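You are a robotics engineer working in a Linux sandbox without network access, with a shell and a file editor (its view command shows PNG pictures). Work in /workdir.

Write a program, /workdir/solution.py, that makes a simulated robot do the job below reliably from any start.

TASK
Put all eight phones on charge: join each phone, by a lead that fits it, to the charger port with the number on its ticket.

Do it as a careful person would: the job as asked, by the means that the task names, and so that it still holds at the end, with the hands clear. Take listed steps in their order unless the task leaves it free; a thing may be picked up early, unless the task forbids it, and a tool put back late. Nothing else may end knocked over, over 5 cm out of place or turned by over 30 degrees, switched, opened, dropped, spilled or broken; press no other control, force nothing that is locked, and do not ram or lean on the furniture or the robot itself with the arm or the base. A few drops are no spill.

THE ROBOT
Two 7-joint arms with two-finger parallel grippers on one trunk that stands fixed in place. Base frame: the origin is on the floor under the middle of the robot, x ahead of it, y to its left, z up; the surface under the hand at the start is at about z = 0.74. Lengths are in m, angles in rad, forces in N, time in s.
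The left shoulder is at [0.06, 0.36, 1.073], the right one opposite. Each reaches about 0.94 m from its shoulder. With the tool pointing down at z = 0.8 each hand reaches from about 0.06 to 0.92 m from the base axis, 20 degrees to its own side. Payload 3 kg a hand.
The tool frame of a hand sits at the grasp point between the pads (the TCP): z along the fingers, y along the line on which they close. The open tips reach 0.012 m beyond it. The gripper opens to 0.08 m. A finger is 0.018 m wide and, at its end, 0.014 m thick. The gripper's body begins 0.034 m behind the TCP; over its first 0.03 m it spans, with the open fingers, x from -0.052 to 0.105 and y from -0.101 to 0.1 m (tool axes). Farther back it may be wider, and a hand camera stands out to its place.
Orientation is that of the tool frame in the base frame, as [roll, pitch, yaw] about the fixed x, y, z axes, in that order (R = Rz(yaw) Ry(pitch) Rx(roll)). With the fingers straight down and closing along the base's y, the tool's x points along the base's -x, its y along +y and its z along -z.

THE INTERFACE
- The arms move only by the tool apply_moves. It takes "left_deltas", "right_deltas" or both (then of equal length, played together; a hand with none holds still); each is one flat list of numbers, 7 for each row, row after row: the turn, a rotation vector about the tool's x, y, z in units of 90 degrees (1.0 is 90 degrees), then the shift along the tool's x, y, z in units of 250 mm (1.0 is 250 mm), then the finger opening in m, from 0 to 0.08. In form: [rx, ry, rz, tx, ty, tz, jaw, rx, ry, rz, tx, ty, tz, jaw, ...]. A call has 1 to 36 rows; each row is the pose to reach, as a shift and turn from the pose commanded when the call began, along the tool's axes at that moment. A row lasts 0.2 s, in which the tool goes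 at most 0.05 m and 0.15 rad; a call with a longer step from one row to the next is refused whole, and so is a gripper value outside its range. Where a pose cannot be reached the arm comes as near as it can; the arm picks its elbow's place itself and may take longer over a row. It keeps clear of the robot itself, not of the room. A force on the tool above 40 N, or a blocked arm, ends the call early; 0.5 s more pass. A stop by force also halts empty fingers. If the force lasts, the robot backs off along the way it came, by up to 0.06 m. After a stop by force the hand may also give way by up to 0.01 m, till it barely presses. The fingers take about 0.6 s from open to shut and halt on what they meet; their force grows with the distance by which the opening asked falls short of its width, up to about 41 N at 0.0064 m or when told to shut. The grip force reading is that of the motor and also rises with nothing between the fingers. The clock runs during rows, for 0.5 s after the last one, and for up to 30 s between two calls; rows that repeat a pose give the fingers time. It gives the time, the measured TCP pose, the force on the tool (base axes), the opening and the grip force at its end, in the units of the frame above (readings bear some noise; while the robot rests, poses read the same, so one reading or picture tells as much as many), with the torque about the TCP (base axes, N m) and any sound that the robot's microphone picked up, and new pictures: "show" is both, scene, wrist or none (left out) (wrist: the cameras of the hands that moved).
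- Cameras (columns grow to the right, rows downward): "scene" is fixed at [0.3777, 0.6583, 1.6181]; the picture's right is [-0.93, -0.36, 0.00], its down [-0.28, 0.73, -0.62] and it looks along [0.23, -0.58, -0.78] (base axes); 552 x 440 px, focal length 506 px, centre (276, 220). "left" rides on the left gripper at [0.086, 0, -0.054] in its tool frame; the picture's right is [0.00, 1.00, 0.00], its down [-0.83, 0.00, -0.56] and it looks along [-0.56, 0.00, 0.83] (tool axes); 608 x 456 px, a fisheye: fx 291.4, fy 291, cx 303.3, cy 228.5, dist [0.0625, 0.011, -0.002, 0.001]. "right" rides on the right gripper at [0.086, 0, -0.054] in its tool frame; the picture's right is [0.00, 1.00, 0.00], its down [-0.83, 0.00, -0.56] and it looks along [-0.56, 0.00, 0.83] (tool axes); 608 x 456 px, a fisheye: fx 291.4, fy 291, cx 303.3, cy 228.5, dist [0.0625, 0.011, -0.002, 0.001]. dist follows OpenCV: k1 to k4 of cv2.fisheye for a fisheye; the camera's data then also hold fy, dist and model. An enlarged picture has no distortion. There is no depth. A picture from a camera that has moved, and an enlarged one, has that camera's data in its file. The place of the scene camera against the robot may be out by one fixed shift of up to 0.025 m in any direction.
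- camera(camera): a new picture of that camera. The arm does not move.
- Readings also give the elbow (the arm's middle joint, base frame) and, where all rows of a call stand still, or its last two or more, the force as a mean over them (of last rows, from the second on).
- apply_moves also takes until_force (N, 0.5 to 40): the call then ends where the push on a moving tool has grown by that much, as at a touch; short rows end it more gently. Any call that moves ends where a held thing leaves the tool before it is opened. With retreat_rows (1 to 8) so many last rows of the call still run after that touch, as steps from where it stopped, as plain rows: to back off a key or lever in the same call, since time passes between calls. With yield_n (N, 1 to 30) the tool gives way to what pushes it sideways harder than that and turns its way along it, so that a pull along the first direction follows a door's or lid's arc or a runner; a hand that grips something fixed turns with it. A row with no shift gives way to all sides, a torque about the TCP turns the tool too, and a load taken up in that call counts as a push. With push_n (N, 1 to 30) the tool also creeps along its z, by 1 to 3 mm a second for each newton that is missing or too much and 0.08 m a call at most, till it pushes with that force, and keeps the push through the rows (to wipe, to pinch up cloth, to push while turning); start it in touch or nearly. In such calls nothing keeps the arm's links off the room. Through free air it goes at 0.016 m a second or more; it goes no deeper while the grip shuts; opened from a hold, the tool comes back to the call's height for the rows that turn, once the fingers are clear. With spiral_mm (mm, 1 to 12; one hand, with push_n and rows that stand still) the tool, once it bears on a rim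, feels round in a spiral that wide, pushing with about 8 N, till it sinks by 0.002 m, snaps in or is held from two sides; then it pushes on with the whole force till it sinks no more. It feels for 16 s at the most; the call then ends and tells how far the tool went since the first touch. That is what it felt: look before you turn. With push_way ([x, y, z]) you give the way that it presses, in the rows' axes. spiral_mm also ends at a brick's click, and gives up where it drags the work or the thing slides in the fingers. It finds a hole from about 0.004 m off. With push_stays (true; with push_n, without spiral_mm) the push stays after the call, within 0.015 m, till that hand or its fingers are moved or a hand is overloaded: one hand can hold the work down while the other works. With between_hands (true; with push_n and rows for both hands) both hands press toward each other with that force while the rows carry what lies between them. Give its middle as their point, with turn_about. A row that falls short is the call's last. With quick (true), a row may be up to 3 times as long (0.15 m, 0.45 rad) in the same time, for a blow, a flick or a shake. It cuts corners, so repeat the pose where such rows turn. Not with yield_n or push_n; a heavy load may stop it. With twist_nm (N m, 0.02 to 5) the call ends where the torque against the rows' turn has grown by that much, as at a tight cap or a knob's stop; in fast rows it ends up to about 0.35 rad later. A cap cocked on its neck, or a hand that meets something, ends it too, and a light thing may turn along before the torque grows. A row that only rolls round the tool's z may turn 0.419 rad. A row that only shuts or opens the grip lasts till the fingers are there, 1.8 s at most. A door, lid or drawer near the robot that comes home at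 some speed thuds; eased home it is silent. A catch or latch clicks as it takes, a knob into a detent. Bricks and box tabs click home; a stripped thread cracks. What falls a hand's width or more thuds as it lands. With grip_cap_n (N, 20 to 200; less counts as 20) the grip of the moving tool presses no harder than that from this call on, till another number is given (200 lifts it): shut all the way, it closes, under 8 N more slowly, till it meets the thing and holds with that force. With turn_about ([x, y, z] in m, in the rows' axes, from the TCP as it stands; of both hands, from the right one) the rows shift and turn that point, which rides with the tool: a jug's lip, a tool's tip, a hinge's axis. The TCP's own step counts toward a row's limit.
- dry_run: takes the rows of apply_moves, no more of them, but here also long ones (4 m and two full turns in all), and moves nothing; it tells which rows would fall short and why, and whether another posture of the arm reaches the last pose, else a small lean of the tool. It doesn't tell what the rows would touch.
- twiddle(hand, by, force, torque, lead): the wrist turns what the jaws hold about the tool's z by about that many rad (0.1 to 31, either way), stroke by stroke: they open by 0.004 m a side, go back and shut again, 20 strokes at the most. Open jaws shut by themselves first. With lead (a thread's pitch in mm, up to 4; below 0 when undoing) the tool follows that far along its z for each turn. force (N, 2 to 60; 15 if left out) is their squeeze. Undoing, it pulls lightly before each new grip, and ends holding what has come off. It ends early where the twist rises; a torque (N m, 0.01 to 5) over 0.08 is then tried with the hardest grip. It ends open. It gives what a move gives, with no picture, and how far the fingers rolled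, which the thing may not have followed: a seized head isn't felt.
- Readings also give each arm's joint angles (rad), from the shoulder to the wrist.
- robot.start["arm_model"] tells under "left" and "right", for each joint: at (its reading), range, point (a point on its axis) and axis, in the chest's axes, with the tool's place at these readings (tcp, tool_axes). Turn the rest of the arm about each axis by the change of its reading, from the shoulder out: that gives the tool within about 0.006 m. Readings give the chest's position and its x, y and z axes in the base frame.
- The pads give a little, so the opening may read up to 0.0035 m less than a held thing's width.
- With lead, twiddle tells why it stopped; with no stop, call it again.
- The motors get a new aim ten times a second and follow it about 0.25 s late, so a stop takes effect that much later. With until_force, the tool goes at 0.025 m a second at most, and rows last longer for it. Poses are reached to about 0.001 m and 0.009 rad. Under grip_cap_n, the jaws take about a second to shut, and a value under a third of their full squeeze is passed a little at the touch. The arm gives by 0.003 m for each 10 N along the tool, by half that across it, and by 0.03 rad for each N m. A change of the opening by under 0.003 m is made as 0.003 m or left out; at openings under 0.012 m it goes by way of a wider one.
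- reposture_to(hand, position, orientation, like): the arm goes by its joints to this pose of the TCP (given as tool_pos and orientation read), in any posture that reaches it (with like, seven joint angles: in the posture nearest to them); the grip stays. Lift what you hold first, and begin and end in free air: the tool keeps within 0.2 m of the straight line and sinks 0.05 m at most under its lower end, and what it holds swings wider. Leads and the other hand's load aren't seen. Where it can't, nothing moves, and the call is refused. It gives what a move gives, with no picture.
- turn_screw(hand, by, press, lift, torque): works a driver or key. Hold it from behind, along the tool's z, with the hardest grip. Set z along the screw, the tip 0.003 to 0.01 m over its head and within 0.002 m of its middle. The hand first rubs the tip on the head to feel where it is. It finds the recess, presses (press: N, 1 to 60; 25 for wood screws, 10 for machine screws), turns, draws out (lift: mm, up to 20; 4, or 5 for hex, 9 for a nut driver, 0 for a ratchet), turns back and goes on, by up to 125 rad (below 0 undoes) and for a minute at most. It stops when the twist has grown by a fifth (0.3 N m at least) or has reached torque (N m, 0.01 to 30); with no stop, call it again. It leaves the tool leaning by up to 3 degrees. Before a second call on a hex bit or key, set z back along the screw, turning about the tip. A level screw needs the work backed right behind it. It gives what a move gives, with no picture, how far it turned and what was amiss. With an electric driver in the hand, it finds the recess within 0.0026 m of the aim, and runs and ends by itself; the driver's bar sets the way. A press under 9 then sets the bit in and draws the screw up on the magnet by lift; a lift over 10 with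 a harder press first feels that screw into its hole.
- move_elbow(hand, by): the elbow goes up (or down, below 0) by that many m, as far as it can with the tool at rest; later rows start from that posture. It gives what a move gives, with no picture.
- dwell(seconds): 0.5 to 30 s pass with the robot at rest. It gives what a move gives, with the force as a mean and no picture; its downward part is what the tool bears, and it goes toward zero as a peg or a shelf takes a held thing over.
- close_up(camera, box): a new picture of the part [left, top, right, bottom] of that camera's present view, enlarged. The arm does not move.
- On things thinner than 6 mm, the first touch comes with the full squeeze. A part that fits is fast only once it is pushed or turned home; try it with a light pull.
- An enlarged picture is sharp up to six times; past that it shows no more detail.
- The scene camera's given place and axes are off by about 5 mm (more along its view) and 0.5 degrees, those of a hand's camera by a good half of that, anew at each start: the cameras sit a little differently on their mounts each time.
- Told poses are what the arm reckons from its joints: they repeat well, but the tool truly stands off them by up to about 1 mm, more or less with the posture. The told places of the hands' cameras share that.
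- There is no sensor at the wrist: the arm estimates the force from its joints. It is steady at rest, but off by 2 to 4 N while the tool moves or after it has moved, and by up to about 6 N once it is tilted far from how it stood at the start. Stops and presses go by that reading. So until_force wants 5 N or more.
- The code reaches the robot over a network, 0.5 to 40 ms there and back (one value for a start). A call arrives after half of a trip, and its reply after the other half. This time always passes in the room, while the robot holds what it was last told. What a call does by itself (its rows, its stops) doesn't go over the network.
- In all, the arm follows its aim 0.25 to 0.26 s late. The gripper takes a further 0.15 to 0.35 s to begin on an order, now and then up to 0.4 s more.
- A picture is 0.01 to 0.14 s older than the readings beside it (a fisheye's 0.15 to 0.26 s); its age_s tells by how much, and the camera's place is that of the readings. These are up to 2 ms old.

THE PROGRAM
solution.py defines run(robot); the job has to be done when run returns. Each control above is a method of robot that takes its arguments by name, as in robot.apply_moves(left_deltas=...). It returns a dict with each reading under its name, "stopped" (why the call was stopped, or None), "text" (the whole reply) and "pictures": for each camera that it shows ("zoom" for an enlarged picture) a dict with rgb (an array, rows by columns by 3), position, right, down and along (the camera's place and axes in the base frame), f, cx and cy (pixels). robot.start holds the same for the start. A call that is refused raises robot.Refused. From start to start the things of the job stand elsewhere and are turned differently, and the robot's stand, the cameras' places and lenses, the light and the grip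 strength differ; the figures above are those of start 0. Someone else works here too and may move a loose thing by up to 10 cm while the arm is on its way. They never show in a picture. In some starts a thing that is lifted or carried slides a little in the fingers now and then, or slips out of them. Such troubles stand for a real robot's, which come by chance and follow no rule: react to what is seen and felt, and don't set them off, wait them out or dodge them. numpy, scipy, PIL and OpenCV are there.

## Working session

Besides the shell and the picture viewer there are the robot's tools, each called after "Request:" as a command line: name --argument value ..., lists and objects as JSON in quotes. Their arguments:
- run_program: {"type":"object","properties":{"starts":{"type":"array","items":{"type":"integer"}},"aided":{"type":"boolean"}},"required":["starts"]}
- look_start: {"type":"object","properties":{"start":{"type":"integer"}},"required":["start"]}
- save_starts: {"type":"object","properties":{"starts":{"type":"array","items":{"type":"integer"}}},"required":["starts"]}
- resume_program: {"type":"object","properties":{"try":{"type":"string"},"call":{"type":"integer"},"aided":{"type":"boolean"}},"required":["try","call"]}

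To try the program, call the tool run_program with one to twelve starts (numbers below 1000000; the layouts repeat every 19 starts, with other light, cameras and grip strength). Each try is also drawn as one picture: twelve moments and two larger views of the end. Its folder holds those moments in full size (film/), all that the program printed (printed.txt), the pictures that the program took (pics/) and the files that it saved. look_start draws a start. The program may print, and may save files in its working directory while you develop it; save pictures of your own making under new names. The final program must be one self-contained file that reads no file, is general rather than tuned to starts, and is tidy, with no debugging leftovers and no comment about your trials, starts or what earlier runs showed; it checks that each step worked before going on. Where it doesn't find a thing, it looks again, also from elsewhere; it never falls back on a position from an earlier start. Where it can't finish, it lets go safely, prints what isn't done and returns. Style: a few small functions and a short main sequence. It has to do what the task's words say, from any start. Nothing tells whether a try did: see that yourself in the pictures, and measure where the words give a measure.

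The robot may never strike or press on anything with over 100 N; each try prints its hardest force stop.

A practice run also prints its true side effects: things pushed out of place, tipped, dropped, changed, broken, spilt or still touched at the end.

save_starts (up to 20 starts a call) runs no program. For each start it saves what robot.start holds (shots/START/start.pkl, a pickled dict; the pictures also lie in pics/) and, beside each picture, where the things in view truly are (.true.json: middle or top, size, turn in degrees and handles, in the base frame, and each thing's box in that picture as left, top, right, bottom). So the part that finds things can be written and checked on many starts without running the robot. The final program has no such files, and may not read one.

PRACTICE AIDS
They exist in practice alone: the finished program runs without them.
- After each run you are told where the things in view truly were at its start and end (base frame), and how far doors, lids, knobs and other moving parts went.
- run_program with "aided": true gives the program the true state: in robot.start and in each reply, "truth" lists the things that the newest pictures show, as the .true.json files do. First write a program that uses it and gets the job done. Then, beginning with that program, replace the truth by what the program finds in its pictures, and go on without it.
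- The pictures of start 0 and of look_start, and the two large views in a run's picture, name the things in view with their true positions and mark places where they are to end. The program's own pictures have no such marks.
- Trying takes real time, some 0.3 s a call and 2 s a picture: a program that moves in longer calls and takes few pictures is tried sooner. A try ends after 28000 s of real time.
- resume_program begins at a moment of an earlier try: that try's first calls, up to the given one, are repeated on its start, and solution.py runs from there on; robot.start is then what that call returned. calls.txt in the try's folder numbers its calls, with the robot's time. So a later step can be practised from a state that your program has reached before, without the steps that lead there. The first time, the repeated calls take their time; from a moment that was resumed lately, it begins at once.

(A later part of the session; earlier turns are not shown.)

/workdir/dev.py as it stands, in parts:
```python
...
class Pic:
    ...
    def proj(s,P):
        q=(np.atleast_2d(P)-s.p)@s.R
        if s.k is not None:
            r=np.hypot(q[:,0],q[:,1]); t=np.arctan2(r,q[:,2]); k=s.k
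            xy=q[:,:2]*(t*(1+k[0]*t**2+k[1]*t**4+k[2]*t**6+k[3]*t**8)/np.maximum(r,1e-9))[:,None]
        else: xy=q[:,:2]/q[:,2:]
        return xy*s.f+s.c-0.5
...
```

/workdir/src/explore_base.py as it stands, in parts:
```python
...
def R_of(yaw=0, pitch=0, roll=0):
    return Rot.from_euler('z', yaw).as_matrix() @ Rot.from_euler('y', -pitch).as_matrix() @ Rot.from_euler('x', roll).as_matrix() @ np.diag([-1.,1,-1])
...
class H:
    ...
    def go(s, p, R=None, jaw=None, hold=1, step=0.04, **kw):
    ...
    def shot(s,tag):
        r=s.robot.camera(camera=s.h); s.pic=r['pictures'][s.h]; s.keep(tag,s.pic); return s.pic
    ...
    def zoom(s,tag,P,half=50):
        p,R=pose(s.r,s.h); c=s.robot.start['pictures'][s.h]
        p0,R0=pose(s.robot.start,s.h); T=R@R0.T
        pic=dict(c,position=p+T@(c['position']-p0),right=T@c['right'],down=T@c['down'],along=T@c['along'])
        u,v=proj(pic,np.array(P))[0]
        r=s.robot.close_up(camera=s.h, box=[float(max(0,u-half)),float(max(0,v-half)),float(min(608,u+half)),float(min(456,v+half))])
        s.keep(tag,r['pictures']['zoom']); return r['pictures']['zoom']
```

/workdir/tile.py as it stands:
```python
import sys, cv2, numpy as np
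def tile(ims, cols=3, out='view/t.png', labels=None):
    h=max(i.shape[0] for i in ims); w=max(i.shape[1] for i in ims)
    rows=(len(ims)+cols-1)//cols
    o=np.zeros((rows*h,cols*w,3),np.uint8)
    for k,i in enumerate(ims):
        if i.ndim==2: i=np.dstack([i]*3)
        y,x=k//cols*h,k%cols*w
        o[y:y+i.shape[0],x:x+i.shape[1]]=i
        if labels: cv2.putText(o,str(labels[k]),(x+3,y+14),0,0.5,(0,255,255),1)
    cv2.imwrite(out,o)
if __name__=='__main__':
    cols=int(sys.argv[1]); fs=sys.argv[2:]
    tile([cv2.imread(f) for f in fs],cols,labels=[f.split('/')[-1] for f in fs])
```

View /workdir/view/t.png

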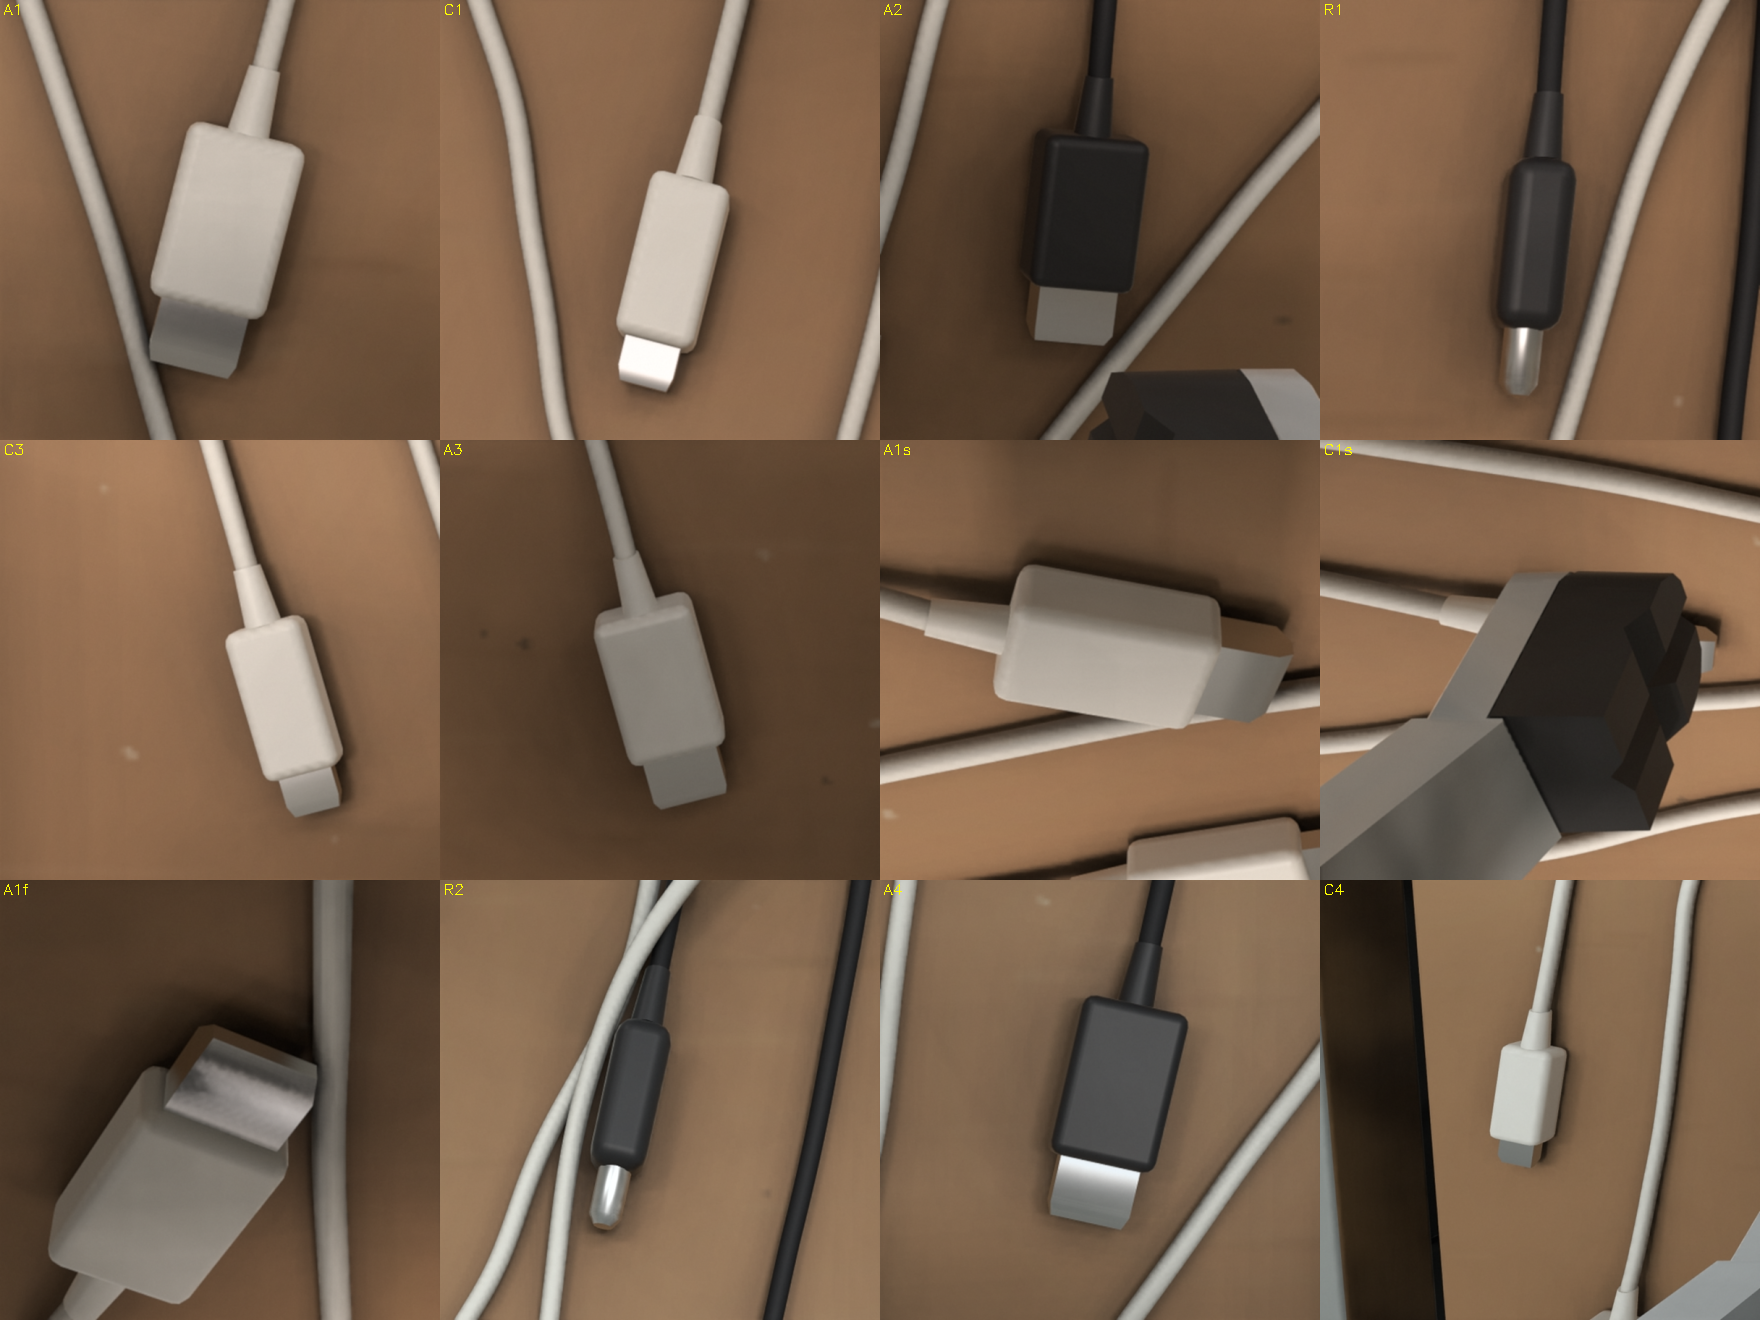

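```bash
cd /workdir; python3 - <<'EOF'
import cv2
from tile import tile
P='runs/003_start0/x_'
t=['lf','lg','li','P2','P2b','pinkb']
tile([cv2.imread(P+k+'.png') for k in t],3,labels=t)
EOF
```

```text
(no output)
```

View /workdir/view/t.png

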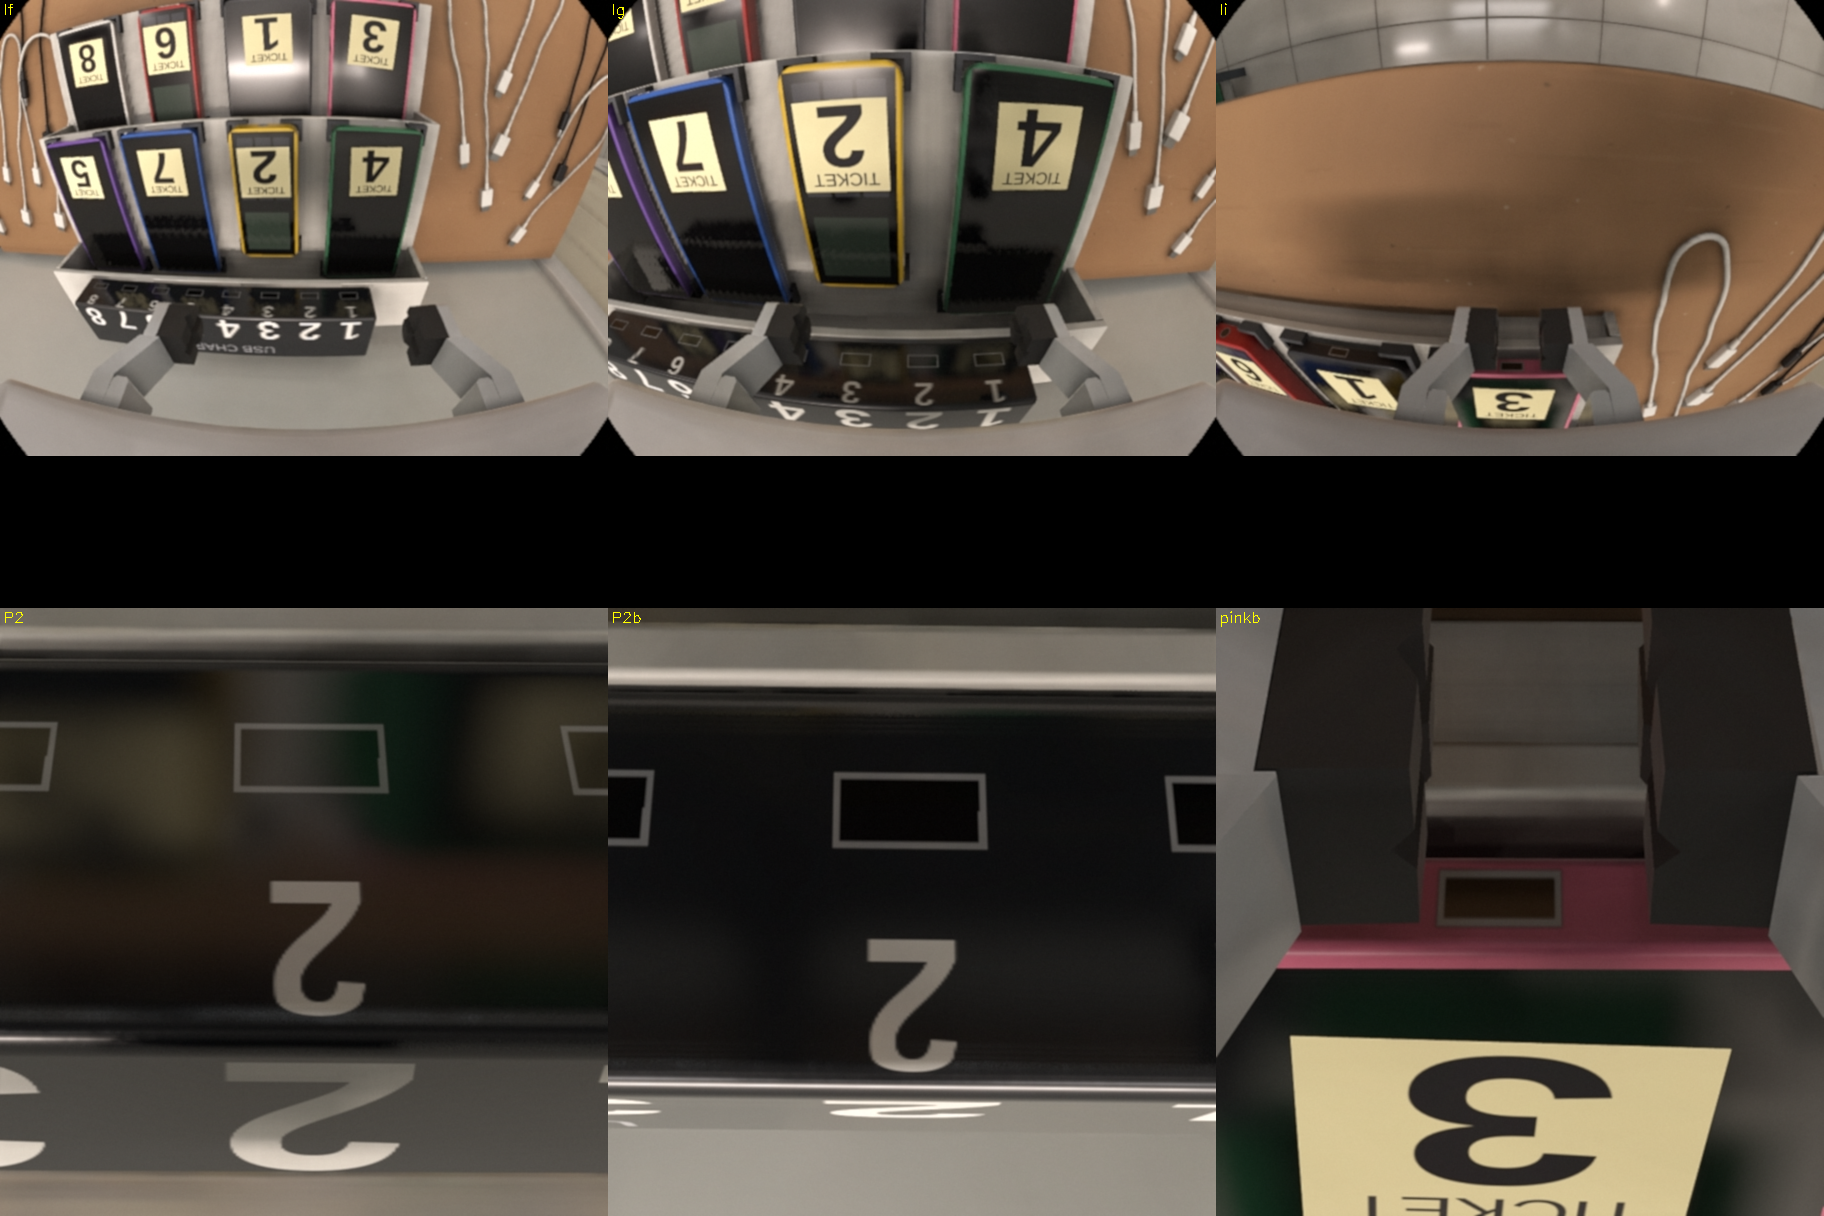

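```bash
cd /workdir; python3 - <<'EOF'
import pickle, numpy as np
from scipy.spatial.transform import Rotation as Rot
np.set_printoptions(precision=4, suppress=True, linewidth=200)
for i in range(0,19,2):
    d=pickle.load(open(f'shots/{i}/start.pkl','rb'))
    for h in ['left','right']:
        c=d['pictures'][h]; R=Rot.from_euler('xyz',d[h+'_orientation']).as_matrix(); p=np.array(d[h+'_tool_pos'])
        print(i,h,R.T@(c['position']-p),R.T@c['along'],R.T@c['right'],c['f'],c['fy'],c['cx'],c['cy'],c['dist'])
    print('   scene',d['pictures']['scene']['position'],d['pictures']['scene']['f'])
EOF
cat src/explore_base.py - > solution.py <<'EOF'
def run(robot):
    L=H(robot,'left'); Rr=H(robot,'right')
    low=[[0.5327,0.1094,0.7697],[0.5318,0.0199,0.769],[0.5313,-0.0695,0.7707],[0.530,-0.16,0.769]]
    up=[[0.6335,0.1085,0.821],[0.633,0.019,0.8227],[0.6318,-0.07,0.8197],[0.631,-0.16,0.82]]
    ch=[[0.757-0.001*i,0.088-0.032*i,0.8795] for i in range(8)]
    for A,B,s in ((L,Rr,1),(Rr,L,-1)):
        B.go([0.45,-s*0.45,1.1],R_of())
        n=A.h[0]; yc=-0.025
        A.go([0.58,yc+s*0.05,1.05],R_of())
        for k,(x,y,z,yaw,pitch,roll) in enumerate([(0.62,0.0,1.0,0,0,0),(0.62,0.1,0.97,0,-0.25,0),(0.60,0.06,0.97,-1.2,0,0),(0.60,-0.02,0.97,0,0,0),(0.60,-0.04,0.97,1.0,0,0),(0.56,0.04,0.92,0,0.25,0),(0.58,0.04,0.95,0,0,0.35),(0.58,0.04,0.95,0,0,-0.35)]):
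            A.go([x,yc+s*y,z],R_of(s*yaw,pitch,s*roll),hold=2); A.shot(f'{n}cal{k}')
        A.go([0.5,yc+s*0.05,0.95],R_of())
        for name,row,ids in (('low',low,[0,1,2]),('up',up,[0,1,2]),('ch',ch,[0,2,4])):
            for i in ids:
                i=i if s==1 else len(row)-1-i
                P=np.array(row[i])
                for k,(d,yaw,pitch) in enumerate([([-0.04,0,0.012],0,0),([-0.05,0,0.03],-0.3*s,0.3)]):
                    A.go(P+d,R_of(yaw,pitch),hold=2); A.zoom(f'{n}{name}{i}_{k}',P,50)
            A.go(A.p+[0,0,0.08],R_of())
        A.go([0.5,yc+s*0.2,1.05],R_of())
EOF
```

```text
0 left [ 0.086   0.0011 -0.0545] [-0.5641  0.      0.8257] [0.0012 1.     0.0007] 291.4 291.0 303.3 228.5 [ 0.0625  0.011  -0.002   0.001 ]
0 right [ 0.0859  0.0012 -0.0536] [-0.5645  0.0003  0.8255] [0.0017 1.     0.0008] 291.4 291.0 303.3 228.5 [ 0.0625  0.011  -0.002   0.001 ]
   scene [0.3777 0.6583 1.6181] 505.6
2 left [ 0.0862 -0.001  -0.0542] [-0.5616  0.0004  0.8275] [-0.0007  1.     -0.001 ] 291.4 291.0 303.3 228.5 [ 0.0625  0.011  -0.002   0.001 ]
2 right [ 0.087  -0.0007 -0.0536] [-0.5611  0.0013  0.8278] [ 0.0011  1.     -0.0009] 291.4 291.0 303.3 228.5 [ 0.0625  0.011  -0.002   0.001 ]
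   scene [ 0.116  -0.6429  1.598 ] 567.9
4 left [ 0.0862 -0.0008 -0.0544] [-0.5625 -0.0003  0.8269] [-0.0001  1.      0.0003] 291.4 291.0 303.3 228.5 [ 0.0625  0.011  -0.002   0.001 ]
4 right [ 0.0865 -0.0012 -0.0537] [-0.5629  0.0015  0.8265] [ 0.0019  1.     -0.0005] 291.4 291.0 303.3 228.5 [ 0.0625  0.011  -0.002   0.001 ]
   scene [0.4532 0.7963 1.4691] 413.7
6 left [ 0.087  -0.0006 -0.0544] [-0.5629  0.0021  0.8265] [ 0.0017  1.     -0.0014] 291.4 291.0 303.3 228.5 [ 0.0625  0.011  -0.002   0.001 ]
6 right [ 0.0874 -0.0003 -0.0534] [-0.5643  0.0023  0.8256] [ 0.0019  1.     -0.0015] 291.4 291.0 303.3 228.5 [ 0.0625  0.011  -0.002   0.001 ]
   scene [ 0.5925 -0.6459  1.7066] 431.8
8 left [ 0.087   0.0006 -0.0543] [-0.5621  0.0001  0.8271] [-0.0005  1.     -0.0005] 291.4 291.0 303.3 228.5 [ 0.0625  0.011  -0.002   0.001 ]
8 right [ 0.0866  0.0011 -0.0534] [-0.5614  0.      0.8275] [-0.0015  1.     -0.001 ] 291.4 291.0 303.3 228.5 [ 0.0625  0.011  -0.002   0.001 ]
   scene [0.4487 0.6635 1.6885] 437.4
10 left [ 0.0863 -0.0008 -0.054 ] [-0.5636 -0.002   0.8261] [-0.0018  1.      0.0011] 291.4 291.0 303.3 228.5 [ 0.0625  0.011  -0.002   0.001 ]
10 right [ 0.0861 -0.0011 -0.0532] [-0.5638 -0.0008  0.826 ] [-0.0003  1.      0.0008] 291.4 291.0 303.3 228.5 [ 0.0625  0.011  -0.002   0.001 ]
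   scene [ 0.0434 -0.7009  1.4306] 495.4
12 left [ 0.0862  0.0009 -0.0543] [-0.5633  0.001   0.8263] [ 0.0012  1.     -0.0004] 291.4 291.0 303.3 228.5 [ 0.0625  0.011  -0.002   0.001 ]
12 right [ 0.0859  0.0008 -0.0533] [-0.5632  0.0015  0.8264] [ 0.0001  1.     -0.0018] 291.4 291.0 303.3 228.5 [ 0.0625  0.011  -0.002   0.001 ]
   scene [ 0.5279 -0.8449  1.5239] 438.9
14 left [ 0.0854  0.0006 -0.0546] [-0.5617 -0.0004  0.8273] [-0.0012  1.     -0.0002] 291.4 291.0 303.3 228.5 [ 0.0625  0.011  -0.002   0.001 ]
14 right [ 0.0851 -0.0001 -0.0533] [-0.562  -0.0003  0.8272] [-0.0004  1.      0.0001] 291.4 291.0 303.3 228.5 [ 0.0625  0.011  -0.002   0.001 ]
   scene [ 0.0618 -0.9049  1.8971] 604.4
16 left [ 0.0867  0.0006 -0.0541] [-0.5617 -0.001   0.8274] [-0.0009  1.      0.0006] 291.4 291.0 303.3 228.5 [ 0.0625  0.011  -0.002   0.001 ]
16 right [ 0.0862  0.0009 -0.0539] [-0.5617 -0.0014  0.8274] [-0.0013  1.      0.001 ] 291.4 291.0 303.3 228.5 [ 0.0625  0.011  -0.002   0.001 ]
   scene [ 0.5518 -0.8897  2.0364] 583.4
18 left [ 0.0859 -0.001  -0.0546] [-0.5622  0.0013  0.8271] [ 0.0016  1.     -0.0004] 291.4 291.0 303.3 228.5 [ 0.0625  0.011  -0.002   0.001 ]
18 right [ 0.0866 -0.0011 -0.0538] [-0.5619  0.0003  0.8272] [ 0.0005  1.     -0.    ] 291.4 291.0 303.3 228.5 [ 0.0625  0.011  -0.002   0.001 ]
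   scene [0.7166 0.5381 1.7627] 464.8
```

Request:
run_program --starts '[0]'

```text
start 0: the program ran to its end; ended at 127 s after 118 calls; force stops 0; side effects: none; picture: runs/004_start0/film.png
truly, at the start (base frame, m): short white lead middle [0.493, 0.303, 0.742]; white usb a plug middle [0.651, 0.277, 0.744], turned -104.0 degrees; white usb c plug middle [0.578, 0.262, 0.743], turned -104.0 degrees; short white lead middle [0.606, -0.263, 0.743]; white usb a plug middle [0.757, -0.306, 0.744], turned -107.0 degrees; white usb c plug middle [0.684, -0.316, 0.743], turned -107.0 degrees; short black lead middle [0.517, 0.392, 0.742]; black usb a plug middle [0.677, 0.391, 0.744], turned -95.0 degrees; black round plug middle [0.609, 0.365, 0.745], turned -95.0 degrees; short white lead middle [0.598, -0.329, 0.742]; white usb a plug middle [0.75, -0.38, 0.744], turned -113.0 degrees; white usb c plug middle [0.676, -0.383, 0.743], turned -113.0 degrees; short white lead middle [0.629, 0.41, 0.743]; white usb a plug middle [0.777, 0.359, 0.744], turned -109.0 degrees; white usb c plug middle [0.704, 0.351, 0.743], turned -109.0 degrees; short black lead middle [0.481, -0.249, 0.742]
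truly, at the end (base frame, m): short white lead middle [0.493, 0.303, 0.742]; white usb a plug middle [0.651, 0.277, 0.744], turned -104.0 degrees; white usb c plug middle [0.578, 0.262, 0.743], turned -104.0 degrees; short white lead middle [0.606, -0.263, 0.743]; white usb a plug middle [0.757, -0.306, 0.744], turned -107.0 degrees; white usb c plug middle [0.684, -0.316, 0.743], turned -107.0 degrees; short black lead middle [0.517, 0.392, 0.742]; black usb a plug middle [0.677, 0.391, 0.744], turned -95.0 degrees; black round plug middle [0.609, 0.365, 0.745], turned -95.0 degrees; short white lead middle [0.598, -0.329, 0.742]; white usb a plug middle [0.75, -0.38, 0.744], turned -113.0 degrees; white usb c plug middle [0.676, -0.383, 0.743], turned -113.0 degrees; short white lead middle [0.629, 0.41, 0.743]; white usb a plug middle [0.777, 0.359, 0.744], turned -109.0 degrees; white usb c plug middle [0.704, 0.351, 0.743], turned -109.0 degrees; short black lead middle [0.481, -0.249, 0.742]
0.6, -1.3, -1.0] w 0.08 0.1 q [0.812, 0.503, -0.127, 2.274, -0.569, 0.11, 0.969] None []
99.4 right [0.4813, 0.0197, 0.879] [3.14, -0.002, 3.14] F [-0.1, -1.5, 1.1] w 0.08 0.1 q [0.538, 0.346, 0.194, 2.159, -0.105, 0.646, 0.806] None []
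101.5 right [0.5909, -0.1605, 0.8319] [3.138, -0.002, 3.142] F [0.7, 0.0, 1.1] w 0.08 0.0 q [0.255, 0.442, 0.099, 2.155, -0.077, 0.548, 0.412] None []
103.3 right [0.5806, -0.1596, 0.8503] [-3.14, 0.3, -2.838] F [0.1, -2.2, -0.7] w 0.08 0.0 q [0.278, 0.349, 0.056, 2.382, -0.257, 0.113, 0.276] None []
105.0 right [0.592, -0.07, 0.8316] [-3.14, 0.0, -3.141] F [1.1, -2.8, 0.6] w 0.08 0.0 q [0.405, 0.527, 0.094, 2.004, -0.086, 0.616, 0.557] None []
106.8 right [0.5819, -0.0703, 0.8502] [-3.138, 0.299, -2.838] F [0.0, -0.7, -1.2] w 0.08 0.1 q [0.469, 0.424, 0.014, 2.236, -0.312, 0.199, 0.475] None []
108.6 right [0.5928, 0.019, 0.8349] [3.141, -0.002, 3.142] F [-0.3, -0.4, -0.3] w 0.08 0.0 q [0.501, 0.637, 0.127, 1.798, -0.115, 0.716, 0.689] None []
110.3 right [0.5831, 0.0193, 0.8527] [-3.14, 0.304, -2.84] F [1.9, -0.5, -1.2] w 0.08 0.0 q [0.581, 0.52, 0.033, 2.046, -0.367, 0.305, 0.641] None []
111.9 right [0.5828, 0.0188, 0.933] [3.138, 0.002, -3.141] F [0.2, -2.2, -0.4] w 0.08 0.1 q [0.501, 0.447, 0.14, 1.826, -0.077, 0.873, 0.675] None []
114.0 right [0.7105, -0.1364, 0.8911] [3.138, 0.002, -3.139] F [0.0, -0.5, 2.1] w 0.08 0.1 q [0.272, 0.627, 0.07, 1.642, -0.051, 0.873, 0.358] None []
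115.8 right [0.6998, -0.136, 0.9098] [-3.14, 0.302, -2.838] F [1.0, -2.4, 0.0] w 0.08 0.0 q [0.23, 0.476, 0.106, 1.948, -0.134, 0.419, 0.131] None []
117.5 right [0.712, -0.0723, 0.8914] [-3.141, 0.002, 3.141] F [1.6, -1.3, 0.4] w 0.08 0.0 q [0.358, 0.702, 0.072, 1.51, -0.059, 0.93, 0.449] None []
119.3 right [0.7023, -0.0723, 0.9095] [3.138, 0.298, -2.841] F [-0.9, -2.7, -3.6] w 0.08 0.1 q [0.333, 0.545, 0.094, 1.831, -0.168, 0.476, 0.244] None []
121.0 right [0.7136, -0.0079, 0.8912] [-3.14, -0.003, -3.138] F [0.1, -1.2, 1.7] w 0.08 0.0 q [0.44, 0.81, 0.077, 1.319, -0.065, 1.018, 0.524] None []
122.8 right [0.7034, -0.0077, 0.9099] [-3.136, 0.297, -2.84] F [1.0, -0.8, 0.2] w 0.08 0.1 q [0.438, 0.625, 0.077, 1.686, -0.202, 0.55, 0.349] None []
124.4 right [0.7033, -0.0085, 0.9891] [-3.138, 0.0, -3.14] F [1.5, -0.2, 1.4] w 0.08 0.0 q [0.445, 0.667, 0.079, 1.307, -0.056, 1.173, 0.527] None []
126.7 right [0.4996, -0.2252, 1.0498] [-3.138, 0.002, -3.14] F [1.5, -1.1, 0.6] w 0.08 0.0 q [0.288, -0.237, 0.01, 2.391, -0.002, 0.986, 0.297] None []
```

```bash
cd /workdir; python3 - <<'EOF'
import json, glob, numpy as np
from dev import *
from scipy.spatial.transform import Rotation as Rot
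for n in 'lr':
  A=[]
  for f in sorted(glob.glob(f'runs/004_start0/x_{n}*.json')):
    d=json.load(open(f)); R=Rot.from_euler('xyz',d['tool_rpy']).as_matrix(); p=np.array(d['tool_pos'])
    A.append(np.r_[R.T@(d['position']-p),R.T@d['along'],R.T@d['right']])
  A=np.array(A); print(A.mean(0),'\n',A.std(0))
P='runs/004_start0/x_'
t=['lcal0','lcal2','lcal5','llow0_0','llow1_0','llow2_1','lup0_0','lup1_1','lch0_1','rlow3_0','rup3_0','rch7_0']
tile([cv2.resize(cv2.imread(P+k+'.png'),None,fx=0.7,fy=0.7,interpolation=cv2.INTER_AREA) for k in t],4,labels=t)
EOF
```

```text
[ 0.0862  0.001  -0.0544 -0.564   0.0006  0.8258  0.0013  1.      0.0002] 
 [0.0003 0.0002 0.0002 0.0005 0.0009 0.0004 0.0006 0.     0.0011]
[ 0.0857  0.0007 -0.0535 -0.5639  0.0002  0.8258  0.0012  1.      0.0006] 
 [0.0002 0.0003 0.0002 0.0005 0.0008 0.0003 0.0006 0.     0.0009]
```

View /workdir/view/t.png

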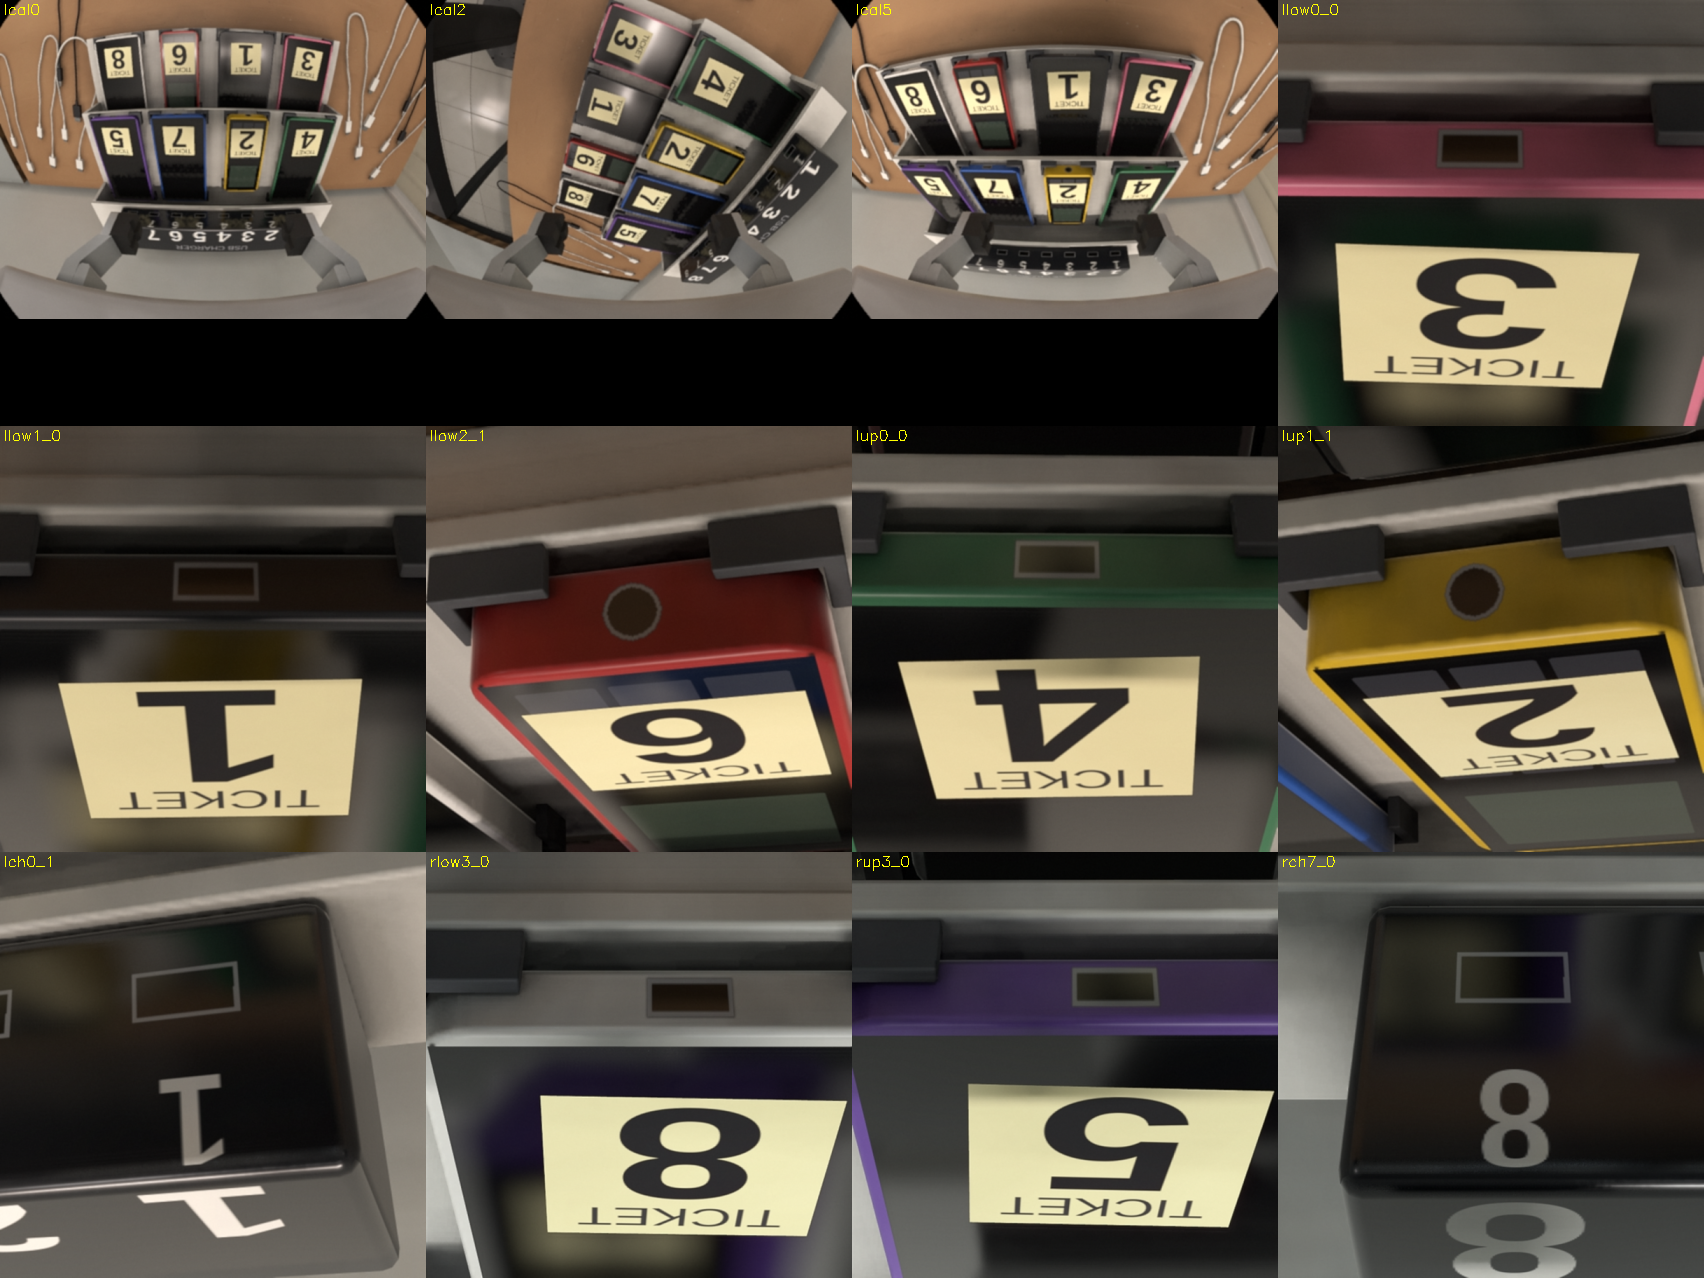

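```bash
cd /workdir; cat > ba0.py <<'EOF'
import glob, pickle
from dev import *
from scipy.spatial.transform import Rotation as Rot
from scipy.optimize import least_squares
from scipy import ndimage as ndi
def sample(pic,P,img=None):
    uv=pic.proj(P.reshape(-1,3)).astype(np.float32).reshape(P.shape[:-1]+(2,))
    return cv2.remap(pic.bgr if img is None else img,uv[...,0],uv[...,1],cv2.INTER_LINEAR)
def ticket(pic,c):
    res=0.0005; g=np.arange(-80,81)*res
    P=np.stack([c[0]+g[:,None]+0*g,c[1]+g[None,:]+0*g[:,None],np.full((161,161),c[2])],-1)
    im=sample(pic,P).astype(np.float32)
    v=im[...,1:].min(-1); m=(v>140)&(v-im[...,0]>20)&(im[...,0]>0.5*v)
    m=ndi.binary_opening(ndi.binary_fill_holes(ndi.binary_closing(m,iterations=1)),iterations=4)
    lab,n=ndi.label(m); k=lab[80,80]
    if not k: return None
    (cx,cy),(w,h),a=cv2.minAreaRect(np.argwhere(lab==k)[:,::-1].astype(np.float32))
    if not(1400<w*h/4<2300): return None
    box=cv2.boxPoints(((cx,cy),(w,h),a)); lines=[]
    for i in range(4):
        A,B=box[i],box[(i+1)%4]; t=(B-A)/np.linalg.norm(B-A); nrm=np.array([t[1],-t[0]])
        if nrm@(A-[cx,cy])<0: nrm=-nrm
        s=np.linspace(0.08,0.92,30); o=np.arange(-5,5.01,0.25)
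        Q=A+s[:,None,None]*(B-A)+o[None,:,None]*nrm
        pr=cv2.remap(v,Q[...,0].astype(np.float32),Q[...,1].astype(np.float32),cv2.INTER_LINEAR)
        gr=np.maximum(-np.gradient(pr,axis=1),0); gr=np.maximum(gr-0.4*gr.max(1,keepdims=True),0)
        e=(gr*o).sum(1)/(gr.sum(1)+1e-6)
        pts=A+s[:,None]*(B-A)+e[:,None]*nrm
        l=cv2.fitLine(pts.astype(np.float32),cv2.DIST_HUBER,0.3,0.01,0.01).ravel()
        lines.append([-l[1],l[0],l[1]*l[2]-l[0]*l[3]])
    C=np.array([np.cross(lines[i],lines[(i+1)%4]) for i in range(4)]); C=C[:,:2]/C[:,2:]
    W=np.c_[c[0]+(C[:,1]-80)*res,c[1]+(C[:,0]-80)*res,np.full(4,c[2])]
    W=W[np.argsort(np.arctan2(*(W-W.mean(0))[:,[1,0]].T))]
    return W
def port(pic,c,w,h,rnd):
    res=0.00005; gy=np.arange(-260,261)*res; gz=np.arange(-200,201)*res
    P=np.stack([np.full((401,521),c[0]),c[1]-gy[None,:]+0*gz[:,None],c[2]-gz[:,None]+0*gy],-1)
    return sample(pic,P)
if __name__=='__main__':
    T=np.array([[0.575,y,0.775] for y in(0.11,0.02,-0.07,-0.16)]+[[0.675,y,0.825] for y in(0.11,0.02,-0.07,-0.16)])
    obs=[]
    for f in sorted(glob.glob('runs/004_start0/x_?cal*.json')):
        pic=Pic(f[:-5]); hand=int(pic.d['hand']=='right'); n=0
        for i,c in enumerate(T):
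            W=ticket(pic,c)
            if W is None: continue
            obs.append((hand,pic,i,W)); n+=1
        print(f,n)
    def resid(x,full=False):
        out=[]; Tk=x[12:].reshape(8,4,3)
        for hand,pic,i,W in obs:
            dt,dr=x[6*hand:6*hand+3],x[6*hand+3:6*hand+6]
            d=(W-pic.p)@pic.R; d/=np.linalg.norm(d,axis=1)[:,None]
            q=(Tk[i]-pic.p-pic.R@dt)@(pic.R@Rot.from_rotvec(dr).as_matrix())
            out.append(np.cross(d,q)*1000)
        return np.array(out) if full else np.array(out).ravel()
    x0=np.r_[np.zeros(12),np.array([np.median([o[3] for o in obs if o[2]==i],axis=0) for i in range(8)]).ravel()]
    s=least_squares(resid,x0,loss='soft_l1',f_scale=0.3,x_scale=0.001)
    print(s.x[:12].reshape(4,3)); r=resid(s.x,True); print('rms',np.sqrt((r**2).sum(-1).mean()),np.median(np.linalg.norm(r,axis=-1)))
    Tk=s.x[12:].reshape(8,4,3)
    for t in Tk: print(t.mean(0),np.linalg.norm(t-np.roll(t,1,0),axis=1),np.degrees(np.arctan2(*(t[1]+t[2]-t[0]-t[3])[[1,0]])))
    for pic in {id(o[1]):o[1] for o in obs}.values():
        rr=np.array([r[k] for k,o in enumerate(obs) if o[1] is pic]).reshape(-1,3); print(pic.d['hand'],np.median(rr,axis=0),rr.std(0))
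    pickle.dump(s.x,open('ba0.pkl','wb'))
EOF
python3 ba0.py
```

```text
runs/004_start0/x_lcal0.json 8
runs/004_start0/x_lcal1.json 7
runs/004_start0/x_lcal2.json 8
runs/004_start0/x_lcal3.json 8
runs/004_start0/x_lcal4.json 8
runs/004_start0/x_lcal5.json 8
runs/004_start0/x_lcal6.json 7
runs/004_start0/x_lcal7.json 8
runs/004_start0/x_rcal0.json 8
runs/004_start0/x_rcal1.json 8
runs/004_start0/x_rcal2.json 8
runs/004_start0/x_rcal3.json 8
runs/004_start0/x_rcal4.json 8
runs/004_start0/x_rcal5.json 7
runs/004_start0/x_rcal6.json 7
runs/004_start0/x_rcal7.json 7
[[-0.0005  0.0003 -0.0031]
 [ 0.0051  0.0034 -0.0059]
 [-0.0013  0.0037 -0.0006]
 [ 0.0033  0.0009 -0.0016]]
rms 0.45538812143363067 0.3062601532175401
[0.5615 0.1081 0.7738] [0.0405 0.0428 0.0406 0.0428] -2.656728228400269
[0.5615 0.0202 0.774 ] [0.0404 0.0424 0.0405 0.0424] 1.8972873018607639
[ 0.5617 -0.0676  0.7788] [0.0405 0.0426 0.0405 0.0424] -0.057031968785241145
[ 0.5617 -0.1553  0.774 ] [0.0404 0.0426 0.0403 0.0426] -1.988847995578731
[0.6612 0.1082 0.8239] [0.0405 0.043  0.0406 0.0432] 2.974981973060341
[0.6613 0.0202 0.8289] [0.0406 0.0428 0.0406 0.0427] 0.7795908973891982
[ 0.6612 -0.0675  0.824 ] [0.0405 0.0428 0.0407 0.043 ] -0.9509353503956507
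[ 0.6613 -0.1552  0.824 ] [0.0403 0.0431 0.0405 0.043 ] -2.878739255252781
left [ 0.2164  0.0307 -0.0069] [0.1721 0.5713 0.3673]
left [0.0445 0.2676 0.0682] [0.1553 0.192  0.1075]
left [ 0.0049 -0.2262  0.0092] [0.4023 0.3227 0.2476]
left [-0.1228 -0.0622 -0.05  ] [0.1954 0.1179 0.0707]
left [-0.2594  0.0961  0.0188] [0.174  0.1946 0.1038]
left [ 0.0528 -0.1197 -0.0013] [0.3231 0.2784 0.2581]
left [-0.0351 -0.12   -0.0146] [0.3674 0.1385 0.1121]
left [ 0.0746  0.1369 -0.0287] [0.3084 0.1681 0.1164]
right [ 0.3261 -0.1116 -0.0484] [0.1547 0.1849 0.1746]
right [-0.1084 -0.0055  0.0615] [0.2098 0.3114 0.1299]
right [ 0.0627 -0.1913 -0.0539] [0.1547 0.2455 0.1065]
right [-0.0771 -0.1176  0.0135] [0.2167 0.1423 0.0919]
right [-0.1316  0.2915  0.0143] [0.1796 0.1673 0.1452]
right [-0.0363 -0.0633 -0.0517] [0.3615 0.2678 0.182 ]
right [ 0.1104 -0.0251 -0.0421] [0.1554 0.2708 0.0965]
right [-0.0685  0.2568  0.0744] [0.1998 0.1007 0.1153]
```

```bash
cd /workdir; cat > ports0.py <<'EOF'
from ba0 import *
x=pickle.load(open('ba0.pkl','rb'))
def cal(path):
    pic=Pic(path); hand=int(pic.d['hand']=='right')
    pic.p=pic.p+pic.R@x[6*hand:6*hand+3]; pic.R=pic.R@Rot.from_rotvec(x[6*hand+3:6*hand+6]).as_matrix(); return pic
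ys=[0.1081,0.0202,-0.0676,-0.1553]
low=[[0.5295,y,0.7695+0.0025*(i==2)] for i,y in enumerate(ys)]
up=[[0.6295,y,0.8195+0.0025*(i==1)] for i,y in enumerate(ys)]
ch=[[0.753,0.0885-0.032*i,0.8795] for i in range(8)]
if __name__=='__main__':
  ims=[];labs=[]
  for name in ['llow0_0','llow0_1','llow2_0','rlow3_0','lup1_1','rup1_0','lch0_0','lch0_1']:
    pic=cal('runs/004_start0/x_'+name); row={'low':low,'up':up,'ch':ch}[name[1:-3]]; c=row[int(name[-3])]
    im=port(pic,c,0,0,0); im=np.clip(im*1.8,0,255).astype(np.uint8)
    for k in range(0,521,20): im[198:203,k]=(0,255,0)
    for k in range(0,401,20): im[k,258:263]=(0,255,0)
    ims.append(im[40:-40,60:-60]); labs.append(name)
  tile(ims,4,labels=labs)
EOF
python3 ports0.py
```

```text
(no output)
```

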